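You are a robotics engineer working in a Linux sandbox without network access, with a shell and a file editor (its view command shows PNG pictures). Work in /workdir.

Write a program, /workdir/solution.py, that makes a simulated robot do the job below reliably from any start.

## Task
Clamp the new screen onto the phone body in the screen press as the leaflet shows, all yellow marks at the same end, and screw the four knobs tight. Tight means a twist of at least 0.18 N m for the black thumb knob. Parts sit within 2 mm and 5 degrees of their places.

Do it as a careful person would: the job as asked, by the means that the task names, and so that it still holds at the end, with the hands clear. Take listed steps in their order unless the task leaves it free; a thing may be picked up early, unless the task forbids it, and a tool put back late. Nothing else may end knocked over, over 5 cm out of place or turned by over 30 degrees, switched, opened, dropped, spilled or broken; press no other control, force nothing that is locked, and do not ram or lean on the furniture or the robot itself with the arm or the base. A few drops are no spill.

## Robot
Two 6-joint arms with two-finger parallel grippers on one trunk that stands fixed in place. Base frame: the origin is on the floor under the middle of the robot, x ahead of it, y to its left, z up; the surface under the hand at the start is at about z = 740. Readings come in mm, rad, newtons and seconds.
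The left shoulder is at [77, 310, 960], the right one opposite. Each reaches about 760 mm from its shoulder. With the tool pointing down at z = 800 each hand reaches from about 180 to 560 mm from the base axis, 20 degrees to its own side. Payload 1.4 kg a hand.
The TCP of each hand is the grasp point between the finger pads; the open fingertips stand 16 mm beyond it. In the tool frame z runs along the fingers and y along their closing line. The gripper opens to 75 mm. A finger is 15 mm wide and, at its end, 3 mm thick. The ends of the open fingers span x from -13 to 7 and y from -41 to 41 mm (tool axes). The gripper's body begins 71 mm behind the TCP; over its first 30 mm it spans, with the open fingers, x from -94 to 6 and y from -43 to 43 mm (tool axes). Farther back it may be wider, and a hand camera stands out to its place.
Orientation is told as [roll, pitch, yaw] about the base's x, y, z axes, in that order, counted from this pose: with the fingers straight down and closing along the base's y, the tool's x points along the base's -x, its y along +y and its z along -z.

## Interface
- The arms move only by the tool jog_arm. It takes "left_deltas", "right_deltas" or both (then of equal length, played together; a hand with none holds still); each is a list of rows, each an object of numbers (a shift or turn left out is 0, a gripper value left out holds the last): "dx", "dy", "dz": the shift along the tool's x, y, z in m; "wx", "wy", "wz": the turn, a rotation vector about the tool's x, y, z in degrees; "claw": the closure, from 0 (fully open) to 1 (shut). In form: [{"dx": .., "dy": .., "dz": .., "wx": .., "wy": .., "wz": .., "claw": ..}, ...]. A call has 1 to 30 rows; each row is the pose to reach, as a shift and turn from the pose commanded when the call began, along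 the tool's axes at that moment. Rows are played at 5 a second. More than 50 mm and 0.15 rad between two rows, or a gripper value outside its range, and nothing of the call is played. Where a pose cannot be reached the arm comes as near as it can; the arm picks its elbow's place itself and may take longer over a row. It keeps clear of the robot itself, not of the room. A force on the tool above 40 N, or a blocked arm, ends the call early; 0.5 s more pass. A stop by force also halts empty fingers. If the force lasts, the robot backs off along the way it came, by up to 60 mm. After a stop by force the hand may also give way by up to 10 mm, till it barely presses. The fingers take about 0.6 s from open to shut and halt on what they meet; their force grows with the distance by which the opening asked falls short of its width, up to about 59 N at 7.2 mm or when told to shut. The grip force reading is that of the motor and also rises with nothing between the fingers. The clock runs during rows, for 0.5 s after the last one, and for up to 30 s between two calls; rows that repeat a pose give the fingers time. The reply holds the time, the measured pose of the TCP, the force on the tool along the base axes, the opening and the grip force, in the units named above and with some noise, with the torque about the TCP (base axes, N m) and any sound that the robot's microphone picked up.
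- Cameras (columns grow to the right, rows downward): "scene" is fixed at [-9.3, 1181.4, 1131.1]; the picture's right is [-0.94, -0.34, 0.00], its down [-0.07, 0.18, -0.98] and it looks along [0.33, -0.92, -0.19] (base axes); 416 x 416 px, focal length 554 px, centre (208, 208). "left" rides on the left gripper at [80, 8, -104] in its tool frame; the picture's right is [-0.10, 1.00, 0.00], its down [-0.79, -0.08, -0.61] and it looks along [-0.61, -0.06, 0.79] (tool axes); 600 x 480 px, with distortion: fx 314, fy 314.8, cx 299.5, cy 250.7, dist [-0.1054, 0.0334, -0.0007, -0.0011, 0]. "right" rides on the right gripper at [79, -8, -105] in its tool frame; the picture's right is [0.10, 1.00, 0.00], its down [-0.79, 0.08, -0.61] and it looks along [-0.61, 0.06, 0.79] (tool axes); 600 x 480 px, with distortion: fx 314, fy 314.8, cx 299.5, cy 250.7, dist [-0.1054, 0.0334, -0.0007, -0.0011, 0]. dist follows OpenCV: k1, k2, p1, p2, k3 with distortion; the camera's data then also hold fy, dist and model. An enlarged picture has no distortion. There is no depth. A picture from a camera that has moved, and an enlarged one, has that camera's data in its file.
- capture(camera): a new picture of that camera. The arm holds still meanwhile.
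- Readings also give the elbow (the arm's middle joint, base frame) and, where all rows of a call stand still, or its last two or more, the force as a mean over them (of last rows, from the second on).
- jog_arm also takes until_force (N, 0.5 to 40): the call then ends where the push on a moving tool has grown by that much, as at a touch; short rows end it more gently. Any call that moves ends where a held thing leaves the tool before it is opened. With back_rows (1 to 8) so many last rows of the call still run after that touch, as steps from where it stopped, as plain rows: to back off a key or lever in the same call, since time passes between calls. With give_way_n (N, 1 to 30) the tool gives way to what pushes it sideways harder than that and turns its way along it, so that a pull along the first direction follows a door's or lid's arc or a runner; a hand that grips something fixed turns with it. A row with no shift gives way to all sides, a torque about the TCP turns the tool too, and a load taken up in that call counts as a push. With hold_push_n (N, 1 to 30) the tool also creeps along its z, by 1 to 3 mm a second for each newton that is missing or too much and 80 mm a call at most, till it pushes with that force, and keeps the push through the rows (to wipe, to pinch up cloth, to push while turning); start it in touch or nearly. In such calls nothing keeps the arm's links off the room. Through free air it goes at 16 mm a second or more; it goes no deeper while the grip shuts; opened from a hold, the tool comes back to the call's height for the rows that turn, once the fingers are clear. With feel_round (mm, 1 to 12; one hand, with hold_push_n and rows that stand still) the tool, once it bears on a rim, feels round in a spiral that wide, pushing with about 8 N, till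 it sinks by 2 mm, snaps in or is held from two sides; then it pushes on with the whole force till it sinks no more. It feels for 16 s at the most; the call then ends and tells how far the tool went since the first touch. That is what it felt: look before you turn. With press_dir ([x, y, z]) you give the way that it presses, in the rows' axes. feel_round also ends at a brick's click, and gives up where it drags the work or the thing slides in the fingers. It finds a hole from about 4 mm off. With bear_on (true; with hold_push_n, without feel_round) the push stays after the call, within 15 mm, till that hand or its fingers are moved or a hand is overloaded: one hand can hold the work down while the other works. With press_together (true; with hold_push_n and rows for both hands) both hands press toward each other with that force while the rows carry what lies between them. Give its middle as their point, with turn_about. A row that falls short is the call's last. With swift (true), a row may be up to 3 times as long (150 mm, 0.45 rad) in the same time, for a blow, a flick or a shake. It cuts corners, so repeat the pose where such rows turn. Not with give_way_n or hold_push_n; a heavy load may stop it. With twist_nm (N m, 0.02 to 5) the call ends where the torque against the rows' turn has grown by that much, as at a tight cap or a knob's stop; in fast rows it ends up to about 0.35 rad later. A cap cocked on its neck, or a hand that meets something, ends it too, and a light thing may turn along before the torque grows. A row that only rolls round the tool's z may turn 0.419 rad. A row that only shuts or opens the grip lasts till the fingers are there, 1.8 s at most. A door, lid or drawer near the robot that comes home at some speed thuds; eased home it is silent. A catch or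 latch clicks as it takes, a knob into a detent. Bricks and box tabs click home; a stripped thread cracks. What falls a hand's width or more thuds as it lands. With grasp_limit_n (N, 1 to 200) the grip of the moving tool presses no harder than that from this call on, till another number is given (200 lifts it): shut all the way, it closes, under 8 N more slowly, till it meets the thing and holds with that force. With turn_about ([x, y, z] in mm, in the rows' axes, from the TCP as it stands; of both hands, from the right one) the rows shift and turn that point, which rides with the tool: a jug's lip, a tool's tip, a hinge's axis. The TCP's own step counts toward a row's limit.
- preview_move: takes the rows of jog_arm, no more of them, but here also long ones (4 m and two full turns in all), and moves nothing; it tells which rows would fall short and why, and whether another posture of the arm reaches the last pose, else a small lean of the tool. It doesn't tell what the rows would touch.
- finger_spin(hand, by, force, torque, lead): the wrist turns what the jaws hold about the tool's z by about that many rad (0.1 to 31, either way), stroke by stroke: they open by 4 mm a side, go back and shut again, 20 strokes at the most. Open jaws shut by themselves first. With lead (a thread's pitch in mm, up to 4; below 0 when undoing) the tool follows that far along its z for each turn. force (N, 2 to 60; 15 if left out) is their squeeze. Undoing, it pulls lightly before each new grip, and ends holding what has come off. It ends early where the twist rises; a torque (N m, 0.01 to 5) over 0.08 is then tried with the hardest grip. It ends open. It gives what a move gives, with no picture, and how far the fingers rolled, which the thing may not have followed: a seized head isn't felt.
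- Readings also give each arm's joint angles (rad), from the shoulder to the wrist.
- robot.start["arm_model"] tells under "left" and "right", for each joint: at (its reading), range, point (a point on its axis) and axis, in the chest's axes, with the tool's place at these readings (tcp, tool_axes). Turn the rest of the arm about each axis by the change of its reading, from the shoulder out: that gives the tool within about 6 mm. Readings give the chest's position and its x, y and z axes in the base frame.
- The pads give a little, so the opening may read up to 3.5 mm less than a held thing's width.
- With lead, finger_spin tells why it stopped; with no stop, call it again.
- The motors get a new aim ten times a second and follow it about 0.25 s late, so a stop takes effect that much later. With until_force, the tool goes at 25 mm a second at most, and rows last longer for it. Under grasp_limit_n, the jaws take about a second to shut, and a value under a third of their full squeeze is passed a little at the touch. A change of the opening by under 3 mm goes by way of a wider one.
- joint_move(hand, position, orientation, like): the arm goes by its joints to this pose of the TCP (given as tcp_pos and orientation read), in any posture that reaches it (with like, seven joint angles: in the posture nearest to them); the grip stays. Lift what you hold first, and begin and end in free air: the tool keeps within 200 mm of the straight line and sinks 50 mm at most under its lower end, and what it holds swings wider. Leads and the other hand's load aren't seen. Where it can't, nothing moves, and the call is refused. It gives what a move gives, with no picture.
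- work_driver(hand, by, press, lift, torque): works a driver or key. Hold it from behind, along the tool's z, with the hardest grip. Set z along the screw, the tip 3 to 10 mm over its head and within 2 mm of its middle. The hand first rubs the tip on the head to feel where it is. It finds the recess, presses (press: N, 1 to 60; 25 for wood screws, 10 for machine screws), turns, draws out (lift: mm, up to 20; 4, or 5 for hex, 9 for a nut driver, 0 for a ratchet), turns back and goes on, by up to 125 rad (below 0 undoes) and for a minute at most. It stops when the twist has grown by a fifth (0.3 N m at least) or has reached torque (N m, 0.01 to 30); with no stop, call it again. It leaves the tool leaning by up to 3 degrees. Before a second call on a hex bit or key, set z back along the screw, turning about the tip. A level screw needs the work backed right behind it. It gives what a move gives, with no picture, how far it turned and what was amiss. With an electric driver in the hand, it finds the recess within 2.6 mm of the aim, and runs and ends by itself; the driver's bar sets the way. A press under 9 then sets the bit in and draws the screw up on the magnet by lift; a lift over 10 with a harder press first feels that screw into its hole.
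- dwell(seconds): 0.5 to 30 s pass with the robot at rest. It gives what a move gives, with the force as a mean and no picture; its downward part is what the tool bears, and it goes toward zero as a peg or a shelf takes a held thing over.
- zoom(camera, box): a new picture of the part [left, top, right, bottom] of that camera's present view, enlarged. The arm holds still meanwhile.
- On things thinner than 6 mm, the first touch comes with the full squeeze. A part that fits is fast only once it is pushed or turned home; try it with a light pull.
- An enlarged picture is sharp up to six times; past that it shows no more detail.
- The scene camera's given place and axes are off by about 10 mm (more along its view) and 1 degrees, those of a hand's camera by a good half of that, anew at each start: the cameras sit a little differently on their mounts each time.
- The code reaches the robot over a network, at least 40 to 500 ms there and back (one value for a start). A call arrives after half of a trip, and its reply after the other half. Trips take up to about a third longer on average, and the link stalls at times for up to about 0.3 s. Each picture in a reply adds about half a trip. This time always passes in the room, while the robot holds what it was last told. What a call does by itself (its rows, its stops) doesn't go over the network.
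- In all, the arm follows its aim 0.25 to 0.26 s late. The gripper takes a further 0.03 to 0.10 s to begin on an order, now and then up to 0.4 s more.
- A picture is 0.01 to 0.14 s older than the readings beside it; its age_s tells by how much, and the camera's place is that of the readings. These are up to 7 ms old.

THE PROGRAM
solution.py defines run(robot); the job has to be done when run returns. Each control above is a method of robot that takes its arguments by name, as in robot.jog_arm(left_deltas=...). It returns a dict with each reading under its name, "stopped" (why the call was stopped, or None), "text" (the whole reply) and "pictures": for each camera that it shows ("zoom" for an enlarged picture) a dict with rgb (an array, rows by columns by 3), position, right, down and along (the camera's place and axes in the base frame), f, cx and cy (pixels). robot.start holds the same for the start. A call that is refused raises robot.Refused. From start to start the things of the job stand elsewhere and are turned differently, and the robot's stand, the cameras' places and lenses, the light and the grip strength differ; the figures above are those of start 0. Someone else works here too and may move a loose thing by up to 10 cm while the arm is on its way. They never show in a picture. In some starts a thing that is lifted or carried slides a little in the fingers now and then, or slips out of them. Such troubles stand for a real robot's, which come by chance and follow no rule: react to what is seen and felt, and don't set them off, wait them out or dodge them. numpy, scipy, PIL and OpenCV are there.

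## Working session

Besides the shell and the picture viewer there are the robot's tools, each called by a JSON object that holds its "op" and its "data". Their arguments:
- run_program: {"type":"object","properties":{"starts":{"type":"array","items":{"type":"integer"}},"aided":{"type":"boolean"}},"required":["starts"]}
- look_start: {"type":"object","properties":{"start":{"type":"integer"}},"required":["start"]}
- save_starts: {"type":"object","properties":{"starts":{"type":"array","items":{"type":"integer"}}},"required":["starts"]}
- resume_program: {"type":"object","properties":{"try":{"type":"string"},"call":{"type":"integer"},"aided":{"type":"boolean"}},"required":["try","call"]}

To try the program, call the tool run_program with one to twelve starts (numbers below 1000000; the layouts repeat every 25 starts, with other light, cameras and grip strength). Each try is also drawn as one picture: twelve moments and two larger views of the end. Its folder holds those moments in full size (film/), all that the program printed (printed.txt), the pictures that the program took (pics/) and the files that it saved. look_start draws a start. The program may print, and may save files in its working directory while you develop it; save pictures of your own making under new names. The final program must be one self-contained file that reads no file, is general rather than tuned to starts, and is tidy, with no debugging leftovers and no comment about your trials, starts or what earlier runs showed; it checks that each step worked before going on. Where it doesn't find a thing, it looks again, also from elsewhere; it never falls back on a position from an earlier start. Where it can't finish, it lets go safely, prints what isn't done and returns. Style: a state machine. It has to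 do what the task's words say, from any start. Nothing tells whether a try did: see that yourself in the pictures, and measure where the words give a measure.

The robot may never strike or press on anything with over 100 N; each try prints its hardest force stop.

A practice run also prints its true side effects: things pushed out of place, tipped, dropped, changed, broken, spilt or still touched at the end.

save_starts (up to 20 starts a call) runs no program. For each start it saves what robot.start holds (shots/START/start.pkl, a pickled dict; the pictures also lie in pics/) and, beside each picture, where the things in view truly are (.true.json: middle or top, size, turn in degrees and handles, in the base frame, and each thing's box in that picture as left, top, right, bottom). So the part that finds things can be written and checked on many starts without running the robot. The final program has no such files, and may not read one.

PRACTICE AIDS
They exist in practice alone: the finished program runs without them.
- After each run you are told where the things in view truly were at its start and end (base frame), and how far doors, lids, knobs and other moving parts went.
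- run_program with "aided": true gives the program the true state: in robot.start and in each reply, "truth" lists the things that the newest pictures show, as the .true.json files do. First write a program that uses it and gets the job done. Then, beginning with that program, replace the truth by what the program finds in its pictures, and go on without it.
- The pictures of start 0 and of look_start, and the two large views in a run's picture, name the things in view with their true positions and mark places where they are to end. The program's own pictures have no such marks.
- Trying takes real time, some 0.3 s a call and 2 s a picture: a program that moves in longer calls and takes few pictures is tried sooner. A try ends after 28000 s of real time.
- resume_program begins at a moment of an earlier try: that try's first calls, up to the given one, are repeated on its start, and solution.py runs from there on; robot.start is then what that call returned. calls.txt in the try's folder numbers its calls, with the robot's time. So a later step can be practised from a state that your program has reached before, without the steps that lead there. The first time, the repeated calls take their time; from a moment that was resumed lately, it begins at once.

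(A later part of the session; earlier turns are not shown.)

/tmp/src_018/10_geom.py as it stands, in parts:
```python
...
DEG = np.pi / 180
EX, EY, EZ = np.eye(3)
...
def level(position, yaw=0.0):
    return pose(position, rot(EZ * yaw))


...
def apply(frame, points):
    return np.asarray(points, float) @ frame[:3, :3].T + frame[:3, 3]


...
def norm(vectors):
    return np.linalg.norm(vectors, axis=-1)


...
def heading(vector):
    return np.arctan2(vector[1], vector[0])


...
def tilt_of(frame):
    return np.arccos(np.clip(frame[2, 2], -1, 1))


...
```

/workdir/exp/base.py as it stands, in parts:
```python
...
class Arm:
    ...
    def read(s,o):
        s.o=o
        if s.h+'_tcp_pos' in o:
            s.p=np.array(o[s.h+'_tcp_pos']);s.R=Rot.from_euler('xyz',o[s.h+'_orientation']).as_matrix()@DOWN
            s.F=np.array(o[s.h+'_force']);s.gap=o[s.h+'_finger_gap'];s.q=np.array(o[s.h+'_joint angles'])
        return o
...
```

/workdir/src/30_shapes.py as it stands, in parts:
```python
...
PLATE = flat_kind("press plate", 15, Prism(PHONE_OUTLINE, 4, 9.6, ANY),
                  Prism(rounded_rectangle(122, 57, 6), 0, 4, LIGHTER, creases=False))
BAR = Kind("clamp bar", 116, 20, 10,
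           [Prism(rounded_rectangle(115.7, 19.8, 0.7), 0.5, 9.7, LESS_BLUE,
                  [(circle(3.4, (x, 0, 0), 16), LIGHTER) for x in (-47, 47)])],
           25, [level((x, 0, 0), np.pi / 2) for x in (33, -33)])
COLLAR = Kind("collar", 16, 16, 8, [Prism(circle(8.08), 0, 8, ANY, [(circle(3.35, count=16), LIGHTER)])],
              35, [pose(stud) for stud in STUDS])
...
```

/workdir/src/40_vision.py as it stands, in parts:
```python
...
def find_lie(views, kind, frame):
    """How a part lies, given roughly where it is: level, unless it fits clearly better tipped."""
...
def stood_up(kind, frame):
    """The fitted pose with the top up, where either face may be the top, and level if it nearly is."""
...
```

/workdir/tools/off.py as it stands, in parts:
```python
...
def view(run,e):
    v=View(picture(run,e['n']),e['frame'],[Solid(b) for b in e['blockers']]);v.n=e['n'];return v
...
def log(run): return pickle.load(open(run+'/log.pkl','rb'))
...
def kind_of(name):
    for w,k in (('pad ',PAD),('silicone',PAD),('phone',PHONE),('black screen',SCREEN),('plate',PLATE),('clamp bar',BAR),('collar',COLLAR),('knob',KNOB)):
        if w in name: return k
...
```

```bash
cd /workdir && cat src/30_shapes.py; cat dev/log.py; cat exp/f1.py; cat tools/b.sh tools/t.sh
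```

```text
# ---------------------------------------------------------------- the things' shapes

TABLE_Z, BOARD_Z, RISER_Z, PRESS_Z = 740.0, 748.0, 755.0, 760.0
BOARD_HALF = np.array([135.0, 320.0])
STUDS = np.array([(33, -47, 0), (33, 47, 0), (-33, -47, 0), (-33, 47, 0)], float)   # press frame: x to the yellow band
PINS = np.array([(50, 33, 0), (50, -33, 0), (-50, 33, 0), (-50, -33, 0), (65.5, 0, 0), (-65.5, 0, 0)], float)
STUD_TOP, PIN_TOP, POST_RADIUS = 50.0, 24.0, 3.0
THREAD_START, THREAD_PITCH = 47.7, 1.0

# How the colour (red, green, blue) changes on leaving a thing across its outline.
ANY, LIGHTER, DARKER = (0, 0, 0), (0.58, 0.58, 0.58), (-0.58, -0.58, -0.58)
LESS_RED, LESS_BLUE, LESS_PURPLE, LESS_YELLOW = (-0.7, 0.7, 0), (0.7, 0, -0.7), (0, 0.8, -0.6), (-0.4, -0.4, 0.8)


def edge_rows(points, along, outward, change):
    """Edge samples, one to a row: point, direction of the edge, outward direction, change of colour."""
    return np.hstack([np.broadcast_to(np.asarray(column, float), np.shape(points))
                      for column in (points, along, outward, change)])


def straight_edge(start, end, outward, change, count):
    return edge_rows(np.linspace(start, end, count), unit(np.subtract(end, start)), outward, change)


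def circle(radius, centre=(0, 0, 0), count=40):
    """An outline: points and their outward normals."""
    normals = np.array([toward(angle) for angle in np.arange(count) * 2 * np.pi / count])
    return centre + radius * normals, normals


def rounded_rectangle(length, width, radius, centre=(0, 0, 0)):
    inner = np.array([length / 2 - radius, width / 2 - radius, 0])
    corners = inner * np.array([(1, -1, 0), (1, 1, 0), (-1, 1, 0), (-1, -1, 0), (1, -1, 0)])
    points, normals = [], []
    for side, (start, end) in enumerate(zip(corners, corners[1:])):
        straight = np.linspace(start, end, int(2.5 * np.sqrt(norm(end - start))))
        points += [*straight, end, end, end]
        normals += [toward((side + part) * np.pi / 2) for part in [0] * len(straight) + [0.25, 0.5, 0.75]]
    return centre + np.array(points) + radius * np.array(normals), np.array(normals)


class Prism:
    """A convex outline drawn out along z. Marks are outlines on its faces, creases the edges between seen faces."""

    def __init__(self, outline, bottom, top, change, marks=(), creases=True):
        (self.points, self.normals), self.bottom, self.top = outline, bottom, top
        self.change, self.marks, self.creases = change, marks, creases
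        self.solid = Solid.around(np.vstack([self.points + EZ * bottom, self.points + EZ * top]))

    def edges(self, eye):
        facing = ((eye - self.points) * self.normals).sum(1)
        rows = []
        for z, up in ((self.top, 1), (self.bottom, -1)):
            face_seen = up * (eye[2] - z) > 0
            rim = edge_rows(self.points + EZ * z, np.cross(EZ, self.normals), self.normals + up * EZ, self.change)
            if face_seen:
                rim[facing > 0, 9:] = ANY
                rows += [edge_rows(points + EZ * z, np.cross(EZ, normals), normals, change)
                         for (points, normals), change in self.marks]
            rows.append(rim[face_seen | (facing > 0) if self.creases else face_seen ^ (facing > 0)])
        inset = 0.15 * (self.top - self.bottom)
        for index in np.nonzero((facing > 0) != np.roll(facing > 0, 1))[0]:
            index -= abs(facing[index - 1]) < abs(facing[index])
            foot = self.points[index]
            rows.append(straight_edge(foot + EZ * (self.bottom + inset), foot + EZ * (self.top - inset),
                                      self.normals[index], self.change, int(4 * inset)))
        return np.vstack(rows)


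@dataclass(eq=False)
class Kind:
    """A sort of part. Its frame lies in the middle of its underside, x along its length."""
    name: str
    length: float
    width: float
    height: float
    prisms: list
    seat_z: float
    seats: list

    @property
    def round(self):
        return self.length == self.width

    @property
    def flat(self):
        return len(self.seats) == 1

    @property
    def middle(self):
        """The middle of what the fingers take it by."""
        return EZ * (self.prisms[0].bottom + self.prisms[0].top) / 2

    @property
    def entry_z(self):
        """The height in the press at which it meets the pins or studs that guide it."""
        return PIN_TOP - 2 if self.flat else STUD_TOP

    @cached_property
    def rims(self):
        return np.vstack([prism.points + EZ * z for prism in self.prisms for z in (prism.bottom, prism.top)])

    def solids(self, frame):
        return [prism.solid.at(frame) for prism in self.prisms]

    def edges(self, eye):
        rows = []
        for prism in self.prisms:
            own = prism.edges(eye)
            for other in self.prisms:
                if other is not prism:
                    own = own[~other.solid.hides(own[:, :3], eye, -0.2)]
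            rows.append(own)
        return np.vstack(rows)


def flat_kind(name, seat_z, *prisms):
    return Kind(name, 124, 59, round(prisms[0].top), list(prisms), seat_z, [pose()])


PHONE_OUTLINE = rounded_rectangle(124, 59, 6)
PAD = flat_kind("red pad", 0, Prism(PHONE_OUTLINE, 0, 5, LESS_RED))
PHONE = flat_kind("phone body", 5,
                  Prism(PHONE_OUTLINE, 0.6, 7, LESS_PURPLE, [(rounded_rectangle(120, 55, 3), DARKER)], creases=False))
GLASS, LABEL = rounded_rectangle(122.4, 57.7, 6), rounded_rectangle(11.6, 30.2, 0.2, (45.9, 0, 0))
SCREEN = flat_kind("screen", 12, Prism(rounded_rectangle(122.7, 58, 6), 0.3, 2.8, ANY,
                                       [(GLASS, LIGHTER), (LABEL, LESS_YELLOW)], creases=False))
PLATE = flat_kind("press plate", 15, Prism(PHONE_OUTLINE, 4, 9.6, ANY),
                  Prism(rounded_rectangle(122, 57, 6), 0, 4, LIGHTER, creases=False))
BAR = Kind("clamp bar", 116, 20, 10,
           [Prism(rounded_rectangle(115.7, 19.8, 0.7), 0.5, 9.7, LESS_BLUE,
                  [(circle(3.4, (x, 0, 0), 16), LIGHTER) for x in (-47, 47)])],
           25, [level((x, 0, 0), np.pi / 2) for x in (33, -33)])
COLLAR = Kind("collar", 16, 16, 8, [Prism(circle(8.08), 0, 8, ANY, [(circle(3.35, count=16), LIGHTER)])],
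              35, [pose(stud) for stud in STUDS])
KNOB = Kind("knob", 26, 26, 15,
            [Prism(circle(12.6, count=56), 6, 14, LIGHTER, creases=False), Prism(circle(7.5), 0, 5, LESS_YELLOW)],
            43, [pose(stud) for stud in STUDS])
LEAFLET = (PAD, PHONE, SCREEN, PLATE, BAR, COLLAR, KNOB)
MARKED = (PHONE, SCREEN)        # their x points to the yellow mark
SURE, MEASURED = 0.83, 2.0      # a part that is spotted with a score above SURE is taken to be there


@dataclass(eq=False)
class Part:
    kind: Kind
    frame: np.ndarray
    score: float = 1.0
    tight: bool = False

    @property
    def middle(self):
        return apply(self.frame, self.kind.middle)

    @property
    def rims(self):
        return apply(self.frame, self.kind.rims)


class PressShape:
    """The press base and the parts seated on it. Its frame lies in the middle of the top of its plate."""
    length, width, height = 176, 124, 0
    rims = np.vstack([rounded_rectangle(length, width, 3)[0]] + [
        foot + EZ * z for feet, top in ((STUDS, STUD_TOP), (PINS, PIN_TOP)) for foot in feet for z in np.arange(top, 0, -4)])

    def __init__(self):
        self.seated = []

    def edges(self, eye):
        rows = [straight_edge((x, -56, 0), (x, 56, 0), side * EX, LESS_YELLOW, 24) for x, side in ((72.15, -1), (86.35, 1))]
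        for out, along, half, count in ((EY, 80 * EX, 62, 36), (-EY, 80 * EX, 62, 36), (-EX, 54 * EY, 88, 24)):
            side_seen = eye @ out > half + 8
            middle = out * (half - 0.3) - 0.4 * EZ if side_seen else out * (half + 0.1) - 0.75 * EZ
            rows.append(straight_edge(middle - along, middle + along, out, DARKER if side_seen else LIGHTER, count))
        for (out, along, half), side, flank in product(((EY, 56 * EX, 29.5), (EX, 24 * EY, 62)), (-1, 1), (-1, 1)):
            line = out * (side * half + flank * 0.5)        # the printed outline of the phone
            rows.append(straight_edge(line - along, line + along, flank * out, DARKER, int(norm(along) / 3)))
        for feet, low, high, change in ((STUDS, 35, 48, ANY), (PINS, 6, 17, DARKER)):
            for foot in feet:
                away = unit((foot - eye) * [1, 1, 0])
                aside = np.cross(EZ, away)
                for out in (aside, -aside):
                    flank = foot + POST_RADIUS * out
                    rows.append(straight_edge(flank + low * EZ, flank + high * EZ, out, change, 8))
                if feet is STUDS:
                    brow = foot + away * (POST_RADIUS - 0.6) + STUD_TOP * EZ
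                    rows.append(straight_edge(brow - 0.4 * aside, brow + 0.4 * aside, away + EZ, ANY, 5))
        rows = np.vstack(rows)
        for part in self.seated:
            for solid in part.kind.solids(part.frame):
                rows = rows[~solid.hides(rows[:, :3], eye, 0.8)]
            if part.kind is BAR:
                own = BAR.edges(apply(inverse(part.frame), eye))[::3]
                own[:, :9] = own[:, :9] @ np.kron(np.eye(3), part.frame[:3, :3].T)
                own[:, :3] += part.frame[:3, 3]
                rows = np.vstack([rows, own])
        return rows




# ======================= dev logging
import pickle as _pk, traceback as _tb, time as _time, sys as _sys, io as _io, base64 as _b64, zlib as _zl
np.set_printoptions(precision=1, suppress=True, linewidth=200)
LOG = []; OUT = []; RESUME = {}; QUIET = True
U6 = np.array([1, 1, 1, 1 / DEG, 1 / DEG, 1 / DEG])
class _Rec:
    def __init__(s, r): s._r = r; s.start = r.start; s.Refused = r.Refused; s.n = 0; s.t = 0; s.last = r.start
    def __getattr__(s, name):
        f = getattr(s._r, name)
        def call(**kw):
            try: o = f(**kw)
            finally: s.n += 1
            s.t = o.get('t', s.t); s.last = o
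            for p in o.get('pictures', {}).values(): p['n'] = s.n
            LOG.append(dict(kind='call', name=name, n=s.n, kw={k: v for k, v in kw.items() if 'deltas' not in k}, o={k: v for k, v in o.items() if k != 'pictures'}))
            if o.get('stopped'): P('   STOP', o['stopped'])
            extra = [l for l in o.get('text', '').split('\n') if l and not l.startswith(('left_', 'right_', 't:', 'chest', 'left joints', 'right joints', 'stops so far'))]
            if extra and name not in ('zoom', 'capture'): P('   TEXT', extra)
            return o
        return call
_vi = View.__init__
def _view_init(s, picture, frame, blockers=()):
    _vi(s, picture, frame, blockers); s.n = picture.get('n')
View.__init__ = _view_init
def vinfo(v): return dict(n=v.n, frame=v.frame, blockers=[b.planes for b in v.blockers])
_look = Arm.look
def _look2(s, *a, **k):
    v = _look(s, *a, **k)
    LOG.append(dict(kind='look', tag=_sys._getframe(1).f_code.co_name, state=STATE, side=s.side, angles=s.angles.copy(), command=s.command.copy(), offsets=s.offsets, mount=s.mount, read_mount=s.read_mount, gap=s.gap, **vinfo(v)))
    return v
Arm.look = _look2
_send = Arm.send
def _send2(s, *a, **k):
    r = _send(s, *a, **k)
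    f = _sys._getframe(1); f = f.f_back if f.f_code.co_name == 'play' else f
    LOG.append(dict(kind='sent', tag=f.f_code.co_name, state=STATE, n=ROBOT.n, side=s.side, angles=s.angles.copy(), command=s.command.copy(), tip=s.tip, force=s.force, torque=s.torque, gap=s.gap))
    if f.f_code.co_name in ('swing', 'lower', 'set_gap'): P('   ', f.f_code.co_name, 'tip', s.tip[:3, 3], 'lag', ((s.command - s.angles) * 1000).round(), 'F', s.force, 'gap', s.gap)
    return r
Arm.send = _send2
_locate = locate
def locate(views, shape, guesses, spread, reach, **k):
    f = _locate(views, shape, guesses, spread, reach, **k)
    tag = _sys._getframe(1).f_code.co_name
    LOG.append(dict(kind='fit', tag=tag, state=STATE, n=ROBOT.n, views=[vinfo(v) for v in views], shape=getattr(shape, 'name', 'press'), seated=[(p.kind.name, p.frame) for p in getattr(shape, 'seated', [])], guesses=guesses, spread=spread, reach=reach, frame=f.frame, share=f.share, count=f.count))
    g = min(guesses, key=lambda g: norm(difference(f.frame, g) * U6))
    P('    fit', tag, getattr(shape, 'name', 'press'), '%.2f' % f.share, f.count, 'at', f.frame[:3, 3], 'tilt %.0f' % (tilt_of(f.frame) / DEG), 'd', difference(f.frame, g) * U6)
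    return f
ROBOT = None; STATE = None; JOB = None
def P(*a): OUT.append(' '.join(map(str, ('[%d %.0f]' % (ROBOT.n, ROBOT.t), *a))))
def PP(*a): P(*a); print(OUT[-1])
def _named(): return dict({k.name: k for k in (PAD, PHONE, SCREEN, PLATE, BAR, COLLAR, KNOB)}, robot=ROBOT, **{c.__name__: c for c in (Job, Arm, Bench, Part, Grasp, Lens, PressShape, Fit)}, **{'S' + s.name: s for s in State})
def _freeze(o, memo):
    for k, v in _NAMED.items():
        if o is v: return ('@', k)
    if type(o).__name__ in _NAMED:
        if id(o) in memo: return ('#', id(o))
        memo[id(o)] = 1
        return ('O', id(o), type(o).__name__, [(k, _freeze(v, memo)) for k, v in vars(o).items()])
    if isinstance(o, dict): return ('D', [(_freeze(k, memo), _freeze(v, memo)) for k, v in o.items()])
    if isinstance(o, (list, tuple, set)): return ('L', type(o), [_freeze(v, memo) for v in o])
    return ('V', o)
def _thaw(t, memo):
    if t[0] == '@': return _NAMED[t[1]]
    if t[0] == '#': return memo[t[1]]
    if t[0] == 'O':
        o = memo[t[1]] = Job(ROBOT) if t[2] == 'Job' and False else object.__new__(_NAMED[t[2]])
        for k, v in t[3]: setattr(o, k, _thaw(v, memo))
        return o
    if t[0] == 'D': return {_thaw(k, memo): _thaw(v, memo) for k, v in t[1]}
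    if t[0] == 'L': return t[1](_thaw(v, memo) for v in t[2])
    return t[1]
def hook(job, state): return state
def resumed(job): pass
def run(robot):
    global ROBOT, STATE, JOB, _NAMED
    ROBOT = _Rec(robot); t0 = _time.time(); _NAMED = _named()
    try:
        if RESUME and robot.start.get('t', 1) > 0:
            st = robot.start if 'left_tcp_pos' in robot.start else ROBOT.dwell(seconds=0.5)
            key = min(RESUME, key=lambda k: abs(k[0] - st['t']) + norm(np.subtract(k[1], st['left_tcp_pos'])))
            n, name, frozen = _pk.loads(_zl.decompress(_b64.b64decode(RESUME[key]))); ROBOT.n += n; ROBOT.n0 = n
            job, state = _thaw(frozen, {}), State[name]; resumed(job)
        else:
            job, state = Job(ROBOT), State.CALIBRATE
        JOB = job
        while True:
            LOG.append(dict(kind='state', n=ROBOT.n, t=ROBOT.t, name=state.name, job=_freeze(job, {})))
            state = hook(job, state)
            if state is State.END: break
            STATE = state.name
            P(state.name, job.part.kind.name if job.part else '', job.part.middle if job.part else '')
            if state is State.CHOOSE: P('  loose', ' '.join('%s:%.2f(%d,%d)' % (p.kind.name[:6], p.score, *p.middle[:2]) for p in job.bench.loose if p.score > .7))
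            if state is State.PICK: P('  grasp', job.grasp.arm.side, 'yaw %.0f lean %.0f' % (yaw_of(job.grasp.tip) / DEG, np.arcsin(-job.grasp.tip[2, 0]) / DEG), 'gap', job.grasp.gap, 'cost %.1f' % job.grasp.cost, 'seat', None if job.grasp.seat is None else job.grasp.seat[:2, 3])
            try: state = getattr(job, state.name.lower())()
            except Exception as e:
                if not isinstance(e, (Setback, robot.Refused)): P('CRASH', _tb.format_exc()[-700:])
                P('SETBACK', state.name, e); state = job.after_setback(state) if hasattr(job, 'after_setback') else State.RECOVER
    except Exception: PP(_tb.format_exc()[-900:])
    _pk.dump(LOG, open('log.pkl', 'wb')); open('out.txt', 'w').write('\n'.join(OUT) + '\n')
    print('calls', ROBOT.n, 'sim', round(ROBOT.t), 'wall', round(_time.time() - t0), 'cpu', round(_time.process_time()), 'setbacks', JOB.setbacks, 'undone', len(JOB.left_undone()))
def truth(word=None, near=None):
    T = ROBOT.last.get('truth') or []
    T = [t for t in T if word in t['name']]
    if near is not None: T = sorted(T, key=lambda t: norm(np.subtract(t['centre'], near)))[:1]
    return T
WORD = {'red pad': 'silicone', 'phone body': 'phone', 'screen': 'black screen', 'press plate': 'padded', 'clamp bar': 'bar', 'collar': 'collar', 'knob': 'knob'}
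def trel(kind, near, seat):
    b, t = truth('base'), truth(WORD[kind.name], near)
    if not b or not t: return None
    B = level((*b[0]['centre'][:2], 760), (b[0]['yaw'] + 90) * DEG)
    return (apply(inverse(B), t[0]['centre']) - seat[:3, 3] * [1, 1, 0] - EZ * kind.height / 2).round(1).tolist(), t[0]['yaw'], t[0].get('tilt'), 'base', b[0]['centre'][:2], b[0]['yaw']
_sw = Job.sight_work
def _sw2(s):
    _sw(s); f = inverse(s.bench.press) @ s.arm.tip @ s.grasp.grip
    P('   REL', _sys._getframe(1).f_code.co_name, f[:3, 3] - s.grasp.seat[:3, 3], 'axis', f[:2, 2] / DEG, 'grip', s.grasp.grip[:3, 3], 'true', trel(s.part.kind, s.arm.tip[:3, 3], s.grasp.seat))
Job.sight_work = _sw2
_st = Job.is_stuck
def _st2(s):
    t = trel(s.part.kind, s.arm.tip[:3, 3], s.grasp.seat) if s.grasp.seat is not None else None
    r = _st(s); P('   STUCK', r, t); return r
Job.is_stuck = _st2
_tk = Job.turn_knob
def _tk2(s, knob, path, twist=None):
    arm = s.arm; st = forward(1, path[0]); e = apply(inverse(level(st[:3, 3], yaw_of(st))), arm.tip[:3, 3]); n = len(LOG)
    r = _tk(s, knob, path, twist)
    S = [x for x in LOG[n:] if x['kind'] == 'sent' and x['tag'] == 'turn_knob']
    C = [x for x in LOG[n:] if x['kind'] == 'call' and x['n'] == S[0]['n'] + 1][0]['o']
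    P('   TURN', 'e0', e, 'e1', apply(inverse(level(st[:3, 3], yaw_of(st))), S[0]['tip'][:3, 3]), 'gap', S[0]['gap'], C['left_finger_gap'], 'deg %.0f' % (r[0] / DEG), r[1], 'Tz', C['left_torque'][2], 'z %.2f' % knob.frame[2, 3], trel(KNOB, arm.tip[:3, 3], knob.frame))
    return r
Job.turn_knob = _tk2
#!/bin/bash
cd /workdir; cat src/*.py dev/log.py "$@" > solution.py; python3 -m py_compile solution.py
#!/bin/bash
# t.sh 018/0 a b [grep pattern] [width]
r=${1%/*}; s=${1#*/}
awk -F'[][ ]' -v a=$2 -v b=$3 '$2>=a && $2<=b' /workdir/runs/${r}_start$s/out.txt | grep -v "  loose\|stops so far" | grep -E "${4:-.}" | sed "s/, 'base'.*//; s/  */ /g; s/\[ /[/g; s/^\[\([0-9]*\) [0-9]*\]/\1/" | cut -c1-${5:-170}
```

```bash
cd /workdir && cat > tools/lint.py <<'EOF'
import ast,sys,builtins,glob,re
src=''.join(open(f).read() for f in sorted(glob.glob('/workdir/src/*.py')))
t=ast.parse(src)
import symtable
top=symtable.symtable(src,'s','exec')
G={s.get_name() for s in top.get_symbols() if s.is_assigned() or s.is_imported() or s.is_namespace()}
used=set()
def walk(tb):
    for s in tb.get_symbols():
        if s.is_global() and s.is_referenced():
            used.add(s.get_name())
            if s.get_name() not in G and not hasattr(builtins,s.get_name()): print('undefined',s.get_name(),'in',tb.get_name())
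        if tb.get_type()=='function' and s.is_local() and s.is_assigned() and not s.is_referenced() and not s.get_name().startswith('_') and not any(s.get_name() in c.get_identifiers() for c in tb.get_children()): print('unused local',s.get_name(),'in',tb.get_name())
    for c in tb.get_children(): walk(c)
walk(top)
print('unused globals',sorted(G-used-{'run'}))
attrs={n.attr for n in ast.walk(t) if isinstance(n,ast.Attribute) and isinstance(n.ctx,ast.Load)}
defs={f.name for c in ast.walk(t) if isinstance(c,ast.ClassDef) for f in c.body if isinstance(f,ast.FunctionDef)}
print('unused methods',sorted(d for d in defs-attrs if not d.startswith('__') and d.upper() not in src))
stored={n.attr for n in ast.walk(t) if isinstance(n,ast.Attribute) and isinstance(n.ctx,ast.Store)}|defs|{x.target.id for c in ast.walk(t) if isinstance(c,ast.ClassDef) for x in c.body if isinstance(x,ast.AnnAssign)}
print('unknown attrs',sorted({n.attr for n in ast.walk(t) if isinstance(n,ast.Attribute) and isinstance(n.value,ast.Name) and n.value.id in('self','arm','bench','grasp','part','kind','job','fit','view','knob') and n.attr not in stored}))
print('long lines',sum(len(l)>135 for l in src.split('\n')),'lines',src.count('\n'))
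EOF
python3 tools/lint.py; cat src/40_vision.py | sed -n 150,367p
```

```text
unused local here in jacobian
unused local sections in hand_corners
unused local side in hand_corners
unused local side in rounded_rectangle
unused local end in marked_end_first
unused local frame in spot_press
unused local end in spot_press
unused local points in board_colour
unused local times in follow
unused local taken in free_seats
unused local needed in free_spots
unused local nudge in survey
unused local yaw in survey
unused local least in choose
unused local stud in start_knob
unused local view in inspect
unused local kind in note_parts
unused local guess in sight_press
unused globals []
unused methods []
unknown attrs ['CELL', 'CORNER', 'SIZE']
long lines 2 lines 1851
            seen_at = moved(frame, shifts[index])
            points, pixels, normals, changes = view.edges(shape, seen_at)
            if len(points) == 0:
                continue
            scale = view.scale(seen_at[:3, 3])
            span = float(np.clip(max(part * reach, 0.6) * scale, 2, 40))
            gap, found = find_edges(view, pixels, normals, changes, span)
            pull = np.stack([((view.project(points + 0.01 * axis) - pixels) * normals).sum(1) / 0.01
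                             for axis in np.eye(3)], 1)
            slope = np.zeros((len(points), len(stiffness)))
            slope[:, :3] = slope[:, 6 + 3 * index:9 + 3 * index] = pull
            slope[:, 3:6] = np.cross(points - seen_at[:3, 3], pull)
            slopes.append(slope[found])
            gaps.append(gap[found])
            widths.append(np.full(found.sum(), span / 4))
            limits.append(np.full(found.sum(), max(1.0, 0.45 * scale)))
            total += len(points)
        if total == 0:
            return Fit(prior, 0.0, 0)
        slopes, gaps, widths = np.vstack(slopes), np.concatenate(gaps), np.concatenate(widths)
        strayed, step = np.r_[difference(frame, prior), shifts.ravel()], np.zeros(len(stiffness))
        for _ in range(6):
            weighted = slopes.T / (1 + ((gaps - slopes @ step) / widths) ** 2)
            step = np.linalg.solve(weighted @ slopes + stiffness, weighted @ gaps - stiffness @ strayed)
        frame, shifts = moved(frame, step[:3], step[3:6]), shifts + step[6:].reshape(-1, 3)
        misses = abs(gaps - slopes @ step) / np.concatenate(limits)
    return Fit(frame, (misses < 1).sum() / total, int((misses < 1).sum()))


def spread_of(shift, lift, tilt, yaw):
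    return np.diag([shift, shift, lift, tilt * DEG, tilt * DEG, yaw * DEG])


def locate(views, shape, guesses, spread, reach, keep=3):
    """The best fit that is found within `reach` of any of the guessed poses."""
    cell = 0.6 if shape.length < 50 else 1.3
    slid = [(guess, matches) for guess in guesses for matches in zip(*(slide(view, shape, guess, reach, cell) for view in views))]
    slid.sort(key=lambda entry: -sum(score for score, _ in entry[1]))
    fits = [refine(views, shape, guess, spread, 3 * cell, [shift for _, shift in matches]) for guess, matches in slid[:keep]]
    return max(fits, key=lambda fit: fit.share * min(1, fit.count / 60))


class Plan:
    """A view redrawn as seen from straight above, on the level z. Rows run along x and columns along y."""
    CELL = 2.0
    CORNER, SIZE = np.array([130.0, -520.0]), (335, 560)

    def __init__(self, view, z):
        self.z = z
        grid = np.dstack([np.moveaxis(np.indices(self.SIZE), 0, -1) * self.CELL + self.CORNER, np.full(self.SIZE, z)])
        self.rgb = np.maximum(view.sample(view.project(grid)), 0)
        self.seen = view.sees(grid.reshape(-1, 3), 3).reshape(self.SIZE)
        self.seen &= norm(grid - view.eye) < 1.8 * (view.eye[2] - z)

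    def patches(self, likeness, length, width, rim, least, seen_part=0.7):
        """Where a patch of this size is like the thing and its rim is not: scores with level poses."""
        half = int((np.hypot(length, width) / 2 + rim) / self.CELL) + 1
        x, y = (np.indices((2 * half + 1, 2 * half + 1)) - half) * self.CELL
        seen = self.seen.astype(np.float32)
        layers = np.dstack([likeness.astype(np.float32) * seen, seen])
        yaws = [0.0] if length == width else np.arange(0, np.pi, 7.5 * DEG)
        scores = []
        for yaw in yaws:
            along, across = x * np.cos(yaw) + y * np.sin(yaw), y * np.cos(yaw) - x * np.sin(yaw)
            outside = (np.hypot(x, y) - width / 2 if length == width
                       else np.maximum(abs(along) - length / 2, abs(across) - width / 2))
            inner, outer = (cv2.filter2D(layers, -1, (mask / mask.sum()).astype(np.float32), borderType=cv2.BORDER_CONSTANT)
                            for mask in (outside < 0, (outside > rim / 2) & (outside < rim)))
            scores.append(inner[..., 0] / np.maximum(inner[..., 1], seen_part)
                          - (outer[..., 0] + np.maximum(seen_part - outer[..., 1], 0)) / np.maximum(outer[..., 1], seen_part))
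        best, turn = np.max(scores, 0), np.argmax(scores, 0)
        found = []
        while best.max() > least and len(found) < 12:
            row, column = np.unravel_index(best.argmax(), self.SIZE)
            place = np.r_[self.CORNER + self.CELL * np.array([row, column]), self.z]
            found.append((float(best[row, column]), level(place, yaws[turn[row, column]])))
            cv2.circle(best, (int(column), int(row)), int(max(0.4 * length, 18) / self.CELL), 0, -1)
        return found


def ramp(values, low, high):
    return np.clip((values - low) / (high - low), 0, 1)


def yellow_at(view, points):
    """How yellow the picture is where it shows these points, from 0 to 1."""
    points = points[view.sees(points)]
    if len(points) == 0:
        return 0.0
    red, green, blue = view.sample(view.project(points)[None])[0].T + 5
    return float(np.mean(ramp(blue / green, 0.55, 0.4) * (green > 0.6 * red)))


def marked_end_first(views, kind, frame):
    """The pose of a phone body or screen with its x to the yellow mark; None if no mark shows."""
    end = np.array(list(product(np.arange(42, 61.5, 0.5), range(-12, 13, 2), [kind.height])))
    frames = [frame, frame @ level((0, 0, 0), np.pi)]
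    yellow = [np.mean([yellow_at(view, apply(frame, end)) for view in views]) for frame in frames]
    return frames[np.argmax(yellow)] if max(yellow) > 0.01 + 2 * min(yellow) else None


def spot_press(view, shape):
    """The press in a view whose camera may be some degrees off: a dark plate with posts and a yellow band."""
    plan = Plan(view, PRESS_Z)
    if not plan.seen.any():
        return None
    red, _, blue = np.moveaxis(plan.rgb, -1, 0)
    dark = ramp(red / np.median(red[plan.seen]), 0.75, 0.55) * ramp((blue + 5) / (red + 5), 0.6, 0.8)
    band = np.linspace((79, -55, 0), (79, 55, 0), 30)
    loose = spread_of(30, 30, 6, 6)
    for (_, frame), end in product(plan.patches(dark, shape.length, shape.width, 14, 0.4)[:2], (0, np.pi)):
        guesses = [moved(frame, EZ * z, EZ * (end + yaw * DEG)) for yaw in (-5, -2.5, 0, 2.5, 5) for z in (-20, 0, 20)]
        fit = refine([view], shape, locate([view], shape, guesses, loose, 30, keep=5).frame, loose, 3)
        if fit.good(0.65) and fit.count > 120 and yellow_at(view, apply(fit.frame, band)) > 0.35:
            return fit
    return None


def fingertips(views, mount):
    """Midway between the tips of the open fingers, in the camera's frame, from enlarged views of them."""
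    lens = views[0].lens
    red = cv2.GaussianBlur(np.max([view.rgb[..., 0] for view in views], 0), (0, 0), 0.8)
    dark = red < (np.median(red[:len(red) // 4]) + np.percentile(red, 4)) / 2
    count, labels, stats, _ = cv2.connectedComponentsWithStats(dark.astype(np.uint8))
    if count < 3:
        return None
    rays = []
    for label in 1 + np.argsort(stats[1:, cv2.CC_STAT_AREA])[-2:]:
        rows, columns = np.nonzero(labels == label)
        rays.append(lens.ray(np.array([columns[rows < rows.min() + 6].mean(), rows.min() - 0.5])))
    first, second = sorted(rays, key=lambda ray: ray[0])
    depths, miss = np.linalg.lstsq(np.c_[-first, second], mount[1, :3] * (FULL_GAP + 3), rcond=None)[:2]
    middle = (first * depths[0] + second * depths[1]) / 2 + 1.5 * mount[2, :3]     # the very ends don't show
    return middle if miss.sum() < 25 and norm(apply(mount, middle)) < 30 else None


def board_colour(views, press):
    """The board's colour in these views of one camera, against which other colours are judged."""
    grid = np.array(list(product(range(-120, 0, 8), [*range(-300, -90, 8), *range(90, 300, 8)], [BOARD_Z - PRESS_Z])))
    points = apply(press, grid)
    return np.median(np.vstack([view.sample(view.project(points)[None])[0][view.sees(points, 5)] for view in views]), 0)


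def flat_kind_at(view, frame, board):
    """Which of the four flat parts lies at this pose, by the colours of its top."""
    points = apply(frame, list(product(range(-54, 55, 3), range(-22, 23, 3), [0])))
    colours = view.sample(view.project(points)[None])[0][view.sees(points, 3)]
    red, green, blue = (colours / board + 0.03).T
    if len(red) < 0.9 * len(points):
        return None
    if np.median(red / green) > 1.8:
        return PAD
    if np.mean((green > 1.3 * red) & (green > 0.95 * blue)) > 0.02:
        return PHONE
    return SCREEN if np.mean((blue < 0.6 * green) & (green > 0.5)) > 0.01 and np.median(green) < 0.7 or np.median(green) < 0.4 else PLATE


def spot_parts(view, board, ground_z):
    """What in the view may be a part, with its rough pose."""
    plan = Plan(view, RISER_Z)
    red, green, blue = np.moveaxis(plan.rgb / board + 0.03, -1, 0)
    bluish, dark = ramp(blue / red, 1.06, 1.16), ramp(red, 0.6, 0.45)
    deep_blue = ramp(blue / red, 2.0, 2.8) * ramp(blue, 0.25, 0.45)
    bright = np.clip(60 * blue, 0, 255).astype(np.uint8)
    disc = cv2.getStructuringElement(cv2.MORPH_ELLIPSE, (17, 17))
    filled = cv2.morphologyEx(bright, cv2.MORPH_CLOSE, np.ones((5, 5), np.uint8))
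    white = ramp((filled + 1.0) / (cv2.morphologyEx(filled, cv2.MORPH_OPEN, disc) + 1.0), 1.05, 1.25)
    searches = ((PAD, np.max([bluish, dark, ramp(red / green, 1.8, 2.4)], 0), 16, 0.55),
                (BAR, deep_blue, 14, 0.5),
                (KNOB, dark * (1 - deep_blue), 14, 0.45),
                (COLLAR, white * ramp(blue / red, 0.85, 1.05) * (1 - deep_blue), 10, 0.4))
    found = []
    for like, likeness, rim, least in searches:
        for score, frame in plan.patches(likeness, like.length, like.width, rim, least):
            kind = flat_kind_at(view, frame, board) if like.flat else like
            if kind is not None:
                pixel = view.project(frame[:3, 3])
                feet = np.linspace(*(view.on_plane(pixel, z + kind.height / 2) for z in (PRESS_Z + 40, TABLE_Z)), 61)
                feet -= EZ * kind.height / 2
                foot = feet[np.argmax(feet[:, 2] < ground_z(feet) + (4 if kind.flat else 0.5))]
                found.append(Part(kind, pose(foot, frame[:3, :3]), score))
    return found


def find_lie(views, kind, frame):
    """How a part lies, given roughly where it is: level, unless it fits clearly better tipped."""
    if kind.round:
        tilts = (30, 60, 90) if kind is COLLAR else (15, 40, 60, 85, 130)
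        upright = [np.eye(3)]
        tipped = [rot(toward(way * DEG) * tilt * DEG) for tilt in tilts for way in range(0, 360, 24)] + [rot(EX * np.pi)]
    else:
        ends = (0, 180) if kind is SCREEN else (0,)
        upright = [rot(EZ * (heading(frame[:3, 0]) + (end + yaw) * DEG)) for end in ends for yaw in (-6, -3, 0, 3, 6)]
        tilts = [EY * 8, EY * -8] + [EX * roll for roll in ((-12, 12) if kind.flat else (-20, 20, 90))]
        tipped = [turn @ rot(tilt * DEG) for turn in upright for tilt in tilts]
    middle = apply(frame, EZ * kind.height / 2)
    level_fit, tipped_fit = (locate(views, kind, [pose(middle - turn @ EZ * kind.height / 2, turn) for turn in turns],
                                    spread_of(8, 6, tilt, 8), 20, keep)
                             for turns, tilt, keep in ((upright, 0.3 if kind.round else 5, 4), (tipped, 20, 14 if kind.round else 4)))
    return tipped_fit if tipped_fit.share > level_fit.share + 0.04 else level_fit


def caught_poses(kind, seat):
    """How a part may lie that has not gone all the way down into its seat."""
    tilted = [seat @ pose(EZ * lift / 2, rot(axis * side * lift / size))
              for axis, size in ((EY, kind.length), (EX, kind.width)) if size > 50 for side in (1, -1) for lift in (5, 10, 16, 22)]
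    return tilted + [moved(seat, EZ * lift) for lift in (4, 8, 12, 18)]


def stood_up(kind, frame):
    """The fitted pose with the top up, where either face may be the top, and level if it nearly is."""
    if frame[2, 2] < 0 and kind in (BAR, COLLAR):
        frame = turned_over(kind, frame)
    if tilt_of(frame) > (8 if kind.round else 2.5) * DEG:
        return frame
    return turned_about(frame, apply(frame, kind.middle), np.cross(frame[:3, 2], EZ))
```

```bash
cd /workdir && cat tools/off.py | head -50; sed -n 1,150p src/40_vision.py
```

```text
# offline helpers: loads src and run folders
import glob,json,pickle,os,sys,time
for f in sorted(glob.glob('/workdir/src/*.py')): exec(compile(open(f).read(),f,'exec'))
np.set_printoptions(precision=2,suppress=True,linewidth=200)
@lru_cache(None)
def picfiles(run):
    fs=sorted([x for x in glob.glob(f'{run}/pics/*.png') if '/000_' not in x.split('pics')[1]],key=lambda x:int(x.split('/')[-1].split('_')[0]))
    ns=[e['n'] for e in log(run) if e['kind']=='call' and e['name'] in('zoom','capture')]
    return dict(zip(ns,fs[-len(ns):]))
def picture(run,n):
    f=picfiles(run)[n]
    p=json.load(open(f[:-3]+'json'));p['rgb']=cv2.imread(f)[...,::-1];return p
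def view(run,e):
    v=View(picture(run,e['n']),e['frame'],[Solid(b) for b in e['blockers']]);v.n=e['n'];return v
@lru_cache(4)
def log(run): return pickle.load(open(run+'/log.pkl','rb'))
def draw(v,items=(),text='',mask=False):
    im=v.rgb.clip(0,255).astype('uint8').copy()
    for k,(shape,frame) in enumerate(items):
        for u in v.edges(shape,frame)[1]: cv2.circle(im,tuple(np.round(u*8).astype(int).tolist()),8,[(0,255,0),(255,0,255),(0,255,255)][k%3],-1,cv2.LINE_AA,3)
    im=cv2.resize(im,(600,480));cv2.putText(im,text,(4,16),0,.55,(0,0,0),3);cv2.putText(im,text,(4,16),0,.55,(255,255,0),1);return im
def sheet(ims,cols=3,out='/tmp/m.png',width=1800):
    ims=list(ims)
    while len(ims)%cols: ims.append(ims[0]*0)
    M=np.vstack([np.hstack(ims[i:i+cols]) for i in range(0,len(ims),cols)])
    if M.shape[1]>width: M=cv2.resize(M,None,fx=width/M.shape[1],fy=width/M.shape[1],interpolation=cv2.INTER_AREA)
    cv2.imwrite(out,M[...,::-1])
PRESS=PressShape();KINDS={k.name:k for k in LEAFLET};U6=np.array([1,1,1,1/DEG,1/DEG,1/DEG])
def kind_of(name):
    for w,k in (('pad ',PAD),('silicone',PAD),('phone',PHONE),('black screen',SCREEN),('plate',PLATE),('clamp bar',BAR),('collar',COLLAR),('knob',KNOB)):
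        if w in name: return k
def shape_of(e):
    if e['shape']!='press': return KINDS[e['shape']]
    s=PressShape(); s.seated=[Part(KINDS[n],f) for n,f in e['seated']]; return s
def show_fits(run,ns,cols=3,bare=False):
    ims=[]
    for e in log(run):
        if e['kind']=='fit' and (ns(e) if callable(ns) else e['n'] in ns):
            ims+=[draw(view(run,v),[] if bare else [(shape_of(e),e['frame'])],'%d %s %.2f'%(v['n'],e['tag'],e['share'])) for v in e['views']]
    return ims
# ---------------------------------------------------------------- seeing

def camera_pose(picture):
    left, _, right = np.linalg.svd(np.array([picture["right"], picture["down"], picture["along"]]).T)
    return pose(picture["position"], left @ right)


class Lens:
    def __init__(self, picture):
        self.focal = np.array([picture["f"], picture.get("fy", picture["f"])])
        self.centre = np.array([picture["cx"], picture["cy"]]) - 0.5
        self.distortion = np.array(picture.get("dist", np.zeros(5)), float)
        self.size = np.array(picture["rgb"].shape[1::-1])

    def project(self, points):
        """Pixels of points that are given in the camera's frame."""
        x, y = np.moveaxis(np.clip(points[..., :2] / np.maximum(points[..., 2:], 1), -3, 3), -1, 0)
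        k1, k2, p1, p2, k3 = self.distortion
        square = x * x + y * y
        gain = 1 + square * (k1 + square * (k2 + square * k3))
        bent = np.stack([x * gain + 2 * p1 * x * y + p2 * (square + 2 * x * x),
                         y * gain + 2 * p2 * x * y + p1 * (square + 2 * y * y)], -1)
        return bent * self.focal + self.centre

    def ray(self, pixel):
        direction = np.r_[(pixel - self.centre) / self.focal, 1]
        for _ in range(8):
            direction[:2] += (pixel - self.project(direction)) / self.focal
        return direction

    def covers(self, pixels, border):
        return np.all((pixels > border) & (pixels < self.size - 1 - border), -1)


class View:
    """A picture, the pose of its camera, and the solids that are known to block parts of it."""

    def __init__(self, picture, frame, blockers=()):
        self.lens, self.frame, self.blockers = Lens(picture), frame, list(blockers)
        self.rgb = np.asarray(picture["rgb"], np.float32)
        self.grains = {}

    @property
    def eye(self):
        return self.frame[:3, 3]

    def project(self, points):
        return self.lens.project(apply(inverse(self.frame), points))

    def scale(self, point):
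        """Pixels to the millimetre at this point."""
        return self.lens.focal[0] / max(apply(inverse(self.frame), point)[2], 50)

    def on_plane(self, pixel, z):
        direction = self.frame[:3, :3] @ self.lens.ray(pixel)
        return self.eye + direction * (z - self.eye[2]) / min(direction[2], -0.05)

    def sees(self, points, margin=1.0):
        seen = self.lens.covers(self.project(points), 4)
        for solid in self.blockers:
            seen[seen] = ~solid.hides(points[seen], self.eye, margin)
        return seen

    def sample(self, pixels):
        pixels = pixels.astype(np.float32)
        return cv2.remap(self.rgb, pixels[..., 0], pixels[..., 1], cv2.INTER_CUBIC, borderMode=cv2.BORDER_REPLICATE)

    def edges(self, shape, frame):
        """The shape's visible edge samples: points, pixels, outward normals in the picture, changes of colour."""
        rows = shape.edges(apply(inverse(frame), self.eye))
        rows = rows[self.sees(apply(frame, rows[:, :3]))]
        points = apply(frame, rows[:, :3])
        pixels = self.project(points)
        along = unit(self.project(apply(frame, rows[:, :3] + 0.1 * rows[:, 3:6])) - pixels)
        outward = self.project(apply(frame, rows[:, :3] + 0.1 * rows[:, 6:9])) - pixels
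        normals = along[:, ::-1] * [-1, 1]
        normals[(normals * outward).sum(1) < 0] *= -1
        return points, pixels, normals, rows[:, 9:]

    def grain(self, shrink):
        """The direction of the edges in the shrunken picture, as the cosine and sine of twice their angle."""
        if shrink not in self.grains:
            small = cv2.resize(self.rgb, None, fx=1 / shrink, fy=1 / shrink, interpolation=cv2.INTER_AREA)
            small = np.log(cv2.GaussianBlur(small, (0, 0), 0.7) + 25)
            dx, dy = (cv2.Scharr(small, cv2.CV_32F, *order) / 32 for order in ((1, 0), (0, 1)))
            strength = (dx * dx + dy * dy).sum(2) + 0.05 ** 2
            grain = np.dstack([(dx * dx - dy * dy).sum(2), 2 * (dx * dy).sum(2)]) / strength[..., None]
            self.grains[shrink] = cv2.GaussianBlur(grain, (0, 0), 0.7)
        return self.grains[shrink]


def slide(view, shape, frame, reach, cell):
    """Slides the shape's edges over the picture. Gives the best matches: a score and a level shift for each."""
    _, pixels, normals, _ = view.edges(shape, frame)
    if len(pixels) < 15:
        return [(0.0, np.zeros(3))]
    middle = apply(frame, EZ * shape.height / 2)
    shrink = max(1, round(view.scale(middle) * cell))
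    span = int(reach * view.scale(middle) / shrink) + 1
    grain = np.pad(view.grain(shrink), ((span, span + 2), (span, span + 2), (0, 0)))
    cosine, sine = grain[..., 0].copy(), grain[..., 1].copy()
    score = np.zeros((2 * span + 1, 2 * span + 1), np.float32)
    for (column, row), (x, y) in zip(((pixels + 0.5) / shrink).astype(int).tolist(), normals.tolist()):
        window = np.s_[row:row + 2 * span + 1, column:column + 2 * span + 1]
        score += (x * x - y * y) * cosine[window] + 2 * x * y * sine[window]
    peaks = np.argwhere(score == cv2.dilate(score, np.ones((3, 3), np.uint8)))
    peaks = peaks[np.argsort(-score[tuple(peaks.T)])[:3]]
    return [(score[tuple(peak)] / len(pixels), view.on_plane(view.project(middle) + (peak[::-1] - span) * shrink, middle[2]) - middle)
            for peak in peaks]


def find_edges(view, pixels, normals, changes, span):
    """How far along its normal each edge really lies, in pixels, and whether it was found at all."""
    steps = np.arange(-span - 6, span + 6.1, 0.5)
    lines = pixels[:, None] + steps[None, :, None] * normals[:, None]
    along = (normals[:, ::-1] * [-1, 1])[:, None]
    profile = sum(view.sample(lines + aside * along) for aside in (-1.5, -0.5, 0.5, 1.5)) / 4
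    slope = 2 * gaussian_filter1d(profile, 1.6, axis=1, order=1)
    strength = np.where(changes.any(1)[:, None], (slope * changes[:, None]).sum(2), norm(slope))
    steps, before, here, after = steps[12:-12], strength[:, 11:-13], strength[:, 12:-12], strength[:, 13:-11]
    sharp = np.maximum(here - np.minimum(strength[:, 5:-19], strength[:, 19:-5]).clip(0), 0)     # a shadow's edge is soft
    peaks = (here > before) & (here >= after) & (sharp > 2.5)
    best = np.arange(len(pixels)), np.argmax(np.sqrt(sharp) * peaks * np.exp(-0.5 * (steps / span) ** 2), 1)
    bend = np.minimum(before[best] - 2 * here[best] + after[best], -1e-6)
    return steps[best[1]] + np.clip(0.25 * (before[best] - after[best]) / bend, -0.5, 0.5), peaks[best]


@dataclass
class Fit:
    frame: np.ndarray
    share: float        # of the visible edge samples, the part that lies on an edge of the picture
    count: int

    def good(self, share=0.5):
        return self.share >= share and self.count >= 20


def refine(views, shape, prior, spread, reach, shifts=None):
    """Fits the shape's pose to the edges of the views, as the last of them has it.

    `spread` is how far the shift and the turn may stray from the prior; `shifts` are where to begin in each view.
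    Earlier views have a shift of their own, for the play in the arm's joints."""
    shifts = np.zeros((len(views), 3)) if shifts is None else np.array(shifts)
    frame, shifts = moved(prior, shifts[-1]), shifts - shifts[-1]
    stiffness = block_diag(np.linalg.inv(spread @ spread.T), np.eye(3 * len(views) - 3), 1e6 * np.eye(3))
    misses = np.zeros(0)
    for part in (1, 0.7, 0.45, 0.3, 0.15, 0):
        slopes, gaps, widths, limits, total = [], [], [], [], 0
        for index, view in enumerate(views):
            seen_at = moved(frame, shifts[index])
```

```bash
cd /workdir && cat > tools/lie.py <<'EOF'
# re-run find_lie on all logged measure views of a run, compare tilt and position with truth
exec(open('/workdir/tools/off.py').read())
r=sys.argv[1]; only=sys.argv[2:] 
for run in sorted(glob.glob(f'runs/{r}_start*'),key=lambda s:int(s.split('start')[1])):
    s=run.split('start')[1]
    if only and s not in only: continue
    L=log(run); seen=set(); out=[]
    calls={e['n']:e for e in L if e['kind']=='call'}
    for e in L:
        if e['kind']=='fit' and e['state']=='MEASURE' and e['tag'] in('measure','find_lie','<genexpr>') and e['n'] not in seen:
            seen.add(e['n']); k=KINDS[e['shape']]; vs=[view(run,v) for v in e['views']]
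            g=e['guesses'][0]; mid=apply(g,EZ*k.height/2)
            fr=level(mid-EZ*k.height/2,heading(e['frame'][:3,0]))
            t0=time.time(); f=find_lie(vs,k,fr); dt=time.time()-t0
            T=[t for t in calls[e['n']]['o'].get('truth',[]) if kind_of(t['name']) is k or (k is PLATE and 'padded' in t['name'])]
            c=apply(f.frame,EZ*k.height/2)
            if not T: out.append('%s:none(%.2f)'%(k.name[:4],f.share)); continue
            t=min(T,key=lambda t:norm(np.array(t['centre'])-c)); tl=tilt_of(stood_up(k,f.frame))/DEG; tt=t.get('tilt') or 0
            if k in(BAR,COLLAR): tt=min(tt,180-tt)
            d=norm(np.array(t['centre'])-c)
            if abs(tl-tt)>6 or d>12 or f.share<.72: out.append('%s@%d sh%.2f tilt%.0f/%.0f d%.0f %.1fs'%(k.name[:5],e['n'],f.share,tl,tt,d,dt))
    print(s,len(seen),out,flush=True)
EOF
timeout 550 python3 tools/lie.py 018 0 7 10 14 & timeout 550 python3 tools/lie.py 018 2 5 9 17 ; wait
```

```text
0 23 ['red p@78 sh0.77 tilt0/0 d13 0.6s', 'clamp@281 sh0.93 tilt0/0 d15 0.8s', 'clamp@323 sh0.86 tilt3/0 d13 0.7s', 'colla@352 sh1.00 tilt0/0 d12 1.1s', 'colla@510 sh1.00 tilt0/0 d13 1.1s', 'colla@533 sh0.99 tilt0/0 d13 1.1s', 'colla@557 sh0.99 tilt0/0 d13 1.1s', 'knob@741 sh0.83 tilt0/0 d14 1.5s', 'knob@764 sh0.85 tilt0/0 d14 1.5s', 'knob@786 sh0.80 tilt0/0 d15 1.2s', 'knob@907 sh0.87 tilt0/0 d12 1.4s']
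7 4 ['red p@78 sh0.81 tilt0/0 d18 0.4s', 'phone@106 sh0.91 tilt0/0 d19 0.5s', 'phone@140 sh0.88 tilt0/0 d17 0.7s', 'scree@174 sh0.85 tilt0/0 d21 1.1s']
2 34 ['red p@82 sh0.84 tilt0/0 d21 0.7s', 'phone@110 sh0.91 tilt0/0 d22 0.8s', 'scree@140 sh0.81 tilt0/0 d20 1.0s', 'press@171 sh0.74 tilt0/0 d22 0.7s', 'clamp@218 sh0.97 tilt4/0 d15 0.7s', 'clamp@255 sh0.92 tilt0/0 d13 0.7s', 'colla@283 sh0.98 tilt0/0 d22 0.7s', 'colla@382 sh1.00 tilt0/0 d18 1.0s', 'colla@449 sh0.99 tilt0/0 d21 1.1s', 'colla@454 sh0.50 tilt43/0 d233 1.1s', 'colla@488 sh0.99 tilt0/0 d22 1.1s', 'colla@493 sh0.86 tilt0/0 d18 1.1s', 'colla@501 sh0.98 tilt0/0 d22 1.1s', 'colla@506 sh0.86 tilt67/0 d88 1.1s', 'colla@510 sh0.58 tilt0/0 d92 1.0s', 'colla@515 sh0.59 tilt63/0 d74 1.1s', 'colla@519 sh0.81 tilt65/0 d58 1.1s', 'colla@523 sh0.71 tilt0/0 d24 1.1s', 'colla@527 sh0.49 tilt66/0 d26 1.1s', 'colla@531 sh0.64 tilt62/0 d69 1.1s', 'colla@561 sh0.97 tilt0/0 d22 1.1s', 'colla@566 sh0.57 tilt68/0 d76 1.1s', 'colla@570 sh0.58 tilt88/0 d73 1.1s', 'colla@574 sh0.80 tilt65/0 d59 1.1s', 'colla@578 sh0.62 tilt64/0 d112 1.1s', 'colla@582 sh0.57 tilt0/0 d93 1.0s', 'colla@586 sh0.49 tilt86/0 d45 0.8s', 'colla@590 sh0.67 tilt0/0 d21 0.7s', 'colla@594 sh0.68 tilt62/0 d70 0.8s']
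10 20 ['red p@86 sh0.81 tilt0/0 d13 0.6s', 'phone@113 sh0.92 tilt0/0 d14 0.8s', 'scree@142 sh0.92 tilt0/0 d19 1.1s', 'scree@178 sh0.89 tilt0/0 d14 1.2s', 'press@205 sh0.78 tilt0/0 d22 0.8s', 'colla@345 sh1.00 tilt0/0 d14 1.1s', 'colla@376 sh1.00 tilt0/0 d23 1.1s', 'colla@397 sh1.00 tilt0/0 d21 1.1s', 'knob@509 sh0.86 tilt0/0 d18 1.4s', 'knob@608 sh0.91 tilt0/0 d14 1.4s', 'knob@702 sh0.80 tilt0/10 d16 1.0s', 'knob@778 sh0.74 tilt56/57 d24 1.3s']
5 17 ['press@160 sh0.83 tilt0/0 d13 0.9s', 'clamp@271 sh0.84 tilt0/0 d13 0.8s', 'colla@299 sh1.00 tilt0/0 d14 1.2s', 'colla@400 sh0.94 tilt90/90 d15 1.1s', 'colla@416 sh0.98 tilt0/0 d15 1.1s', 'knob@542 sh0.82 tilt0/0 d13 1.5s']
9 5 ['red p@78 sh0.75 tilt0/0 d18 0.6s', 'phone@106 sh0.92 tilt0/0 d19 0.8s', 'scree@132 sh0.92 tilt0/0 d22 1.1s', 'press@176 sh0.79 tilt0/0 d24 0.8s']
14 17 []
17 13 ['red p@78 sh0.76 tilt0/0 d13 0.7s', 'phone@105 sh0.87 tilt0/0 d13 0.7s', 'scree@132 sh0.86 tilt0/0 d12 0.7s', 'scree@146 sh0.86 tilt0/0 d13 1.1s', 'scree@160 sh0.86 tilt0/0 d13 1.1s', 'scree@174 sh0.86 tilt0/0 d13 1.1s', 'scree@188 sh0.86 tilt0/0 d13 1.1s', 'scree@202 sh0.86 tilt0/0 d12 0.8s', 'scree@216 sh0.85 tilt0/0 d12 1.0s', 'scree@230 sh0.85 tilt0/0 d13 1.0s', 'scree@253 sh0.26 tilt10/0 d46 1.0s', 'scree@261 sh0.91 tilt0/0 d13 1.0s', 'scree@275 sh0.91 tilt0/0 d13 1.0s']
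```

```bash
cd /workdir && tools/b.sh exp/f1.py
```

```text
(no output)
```

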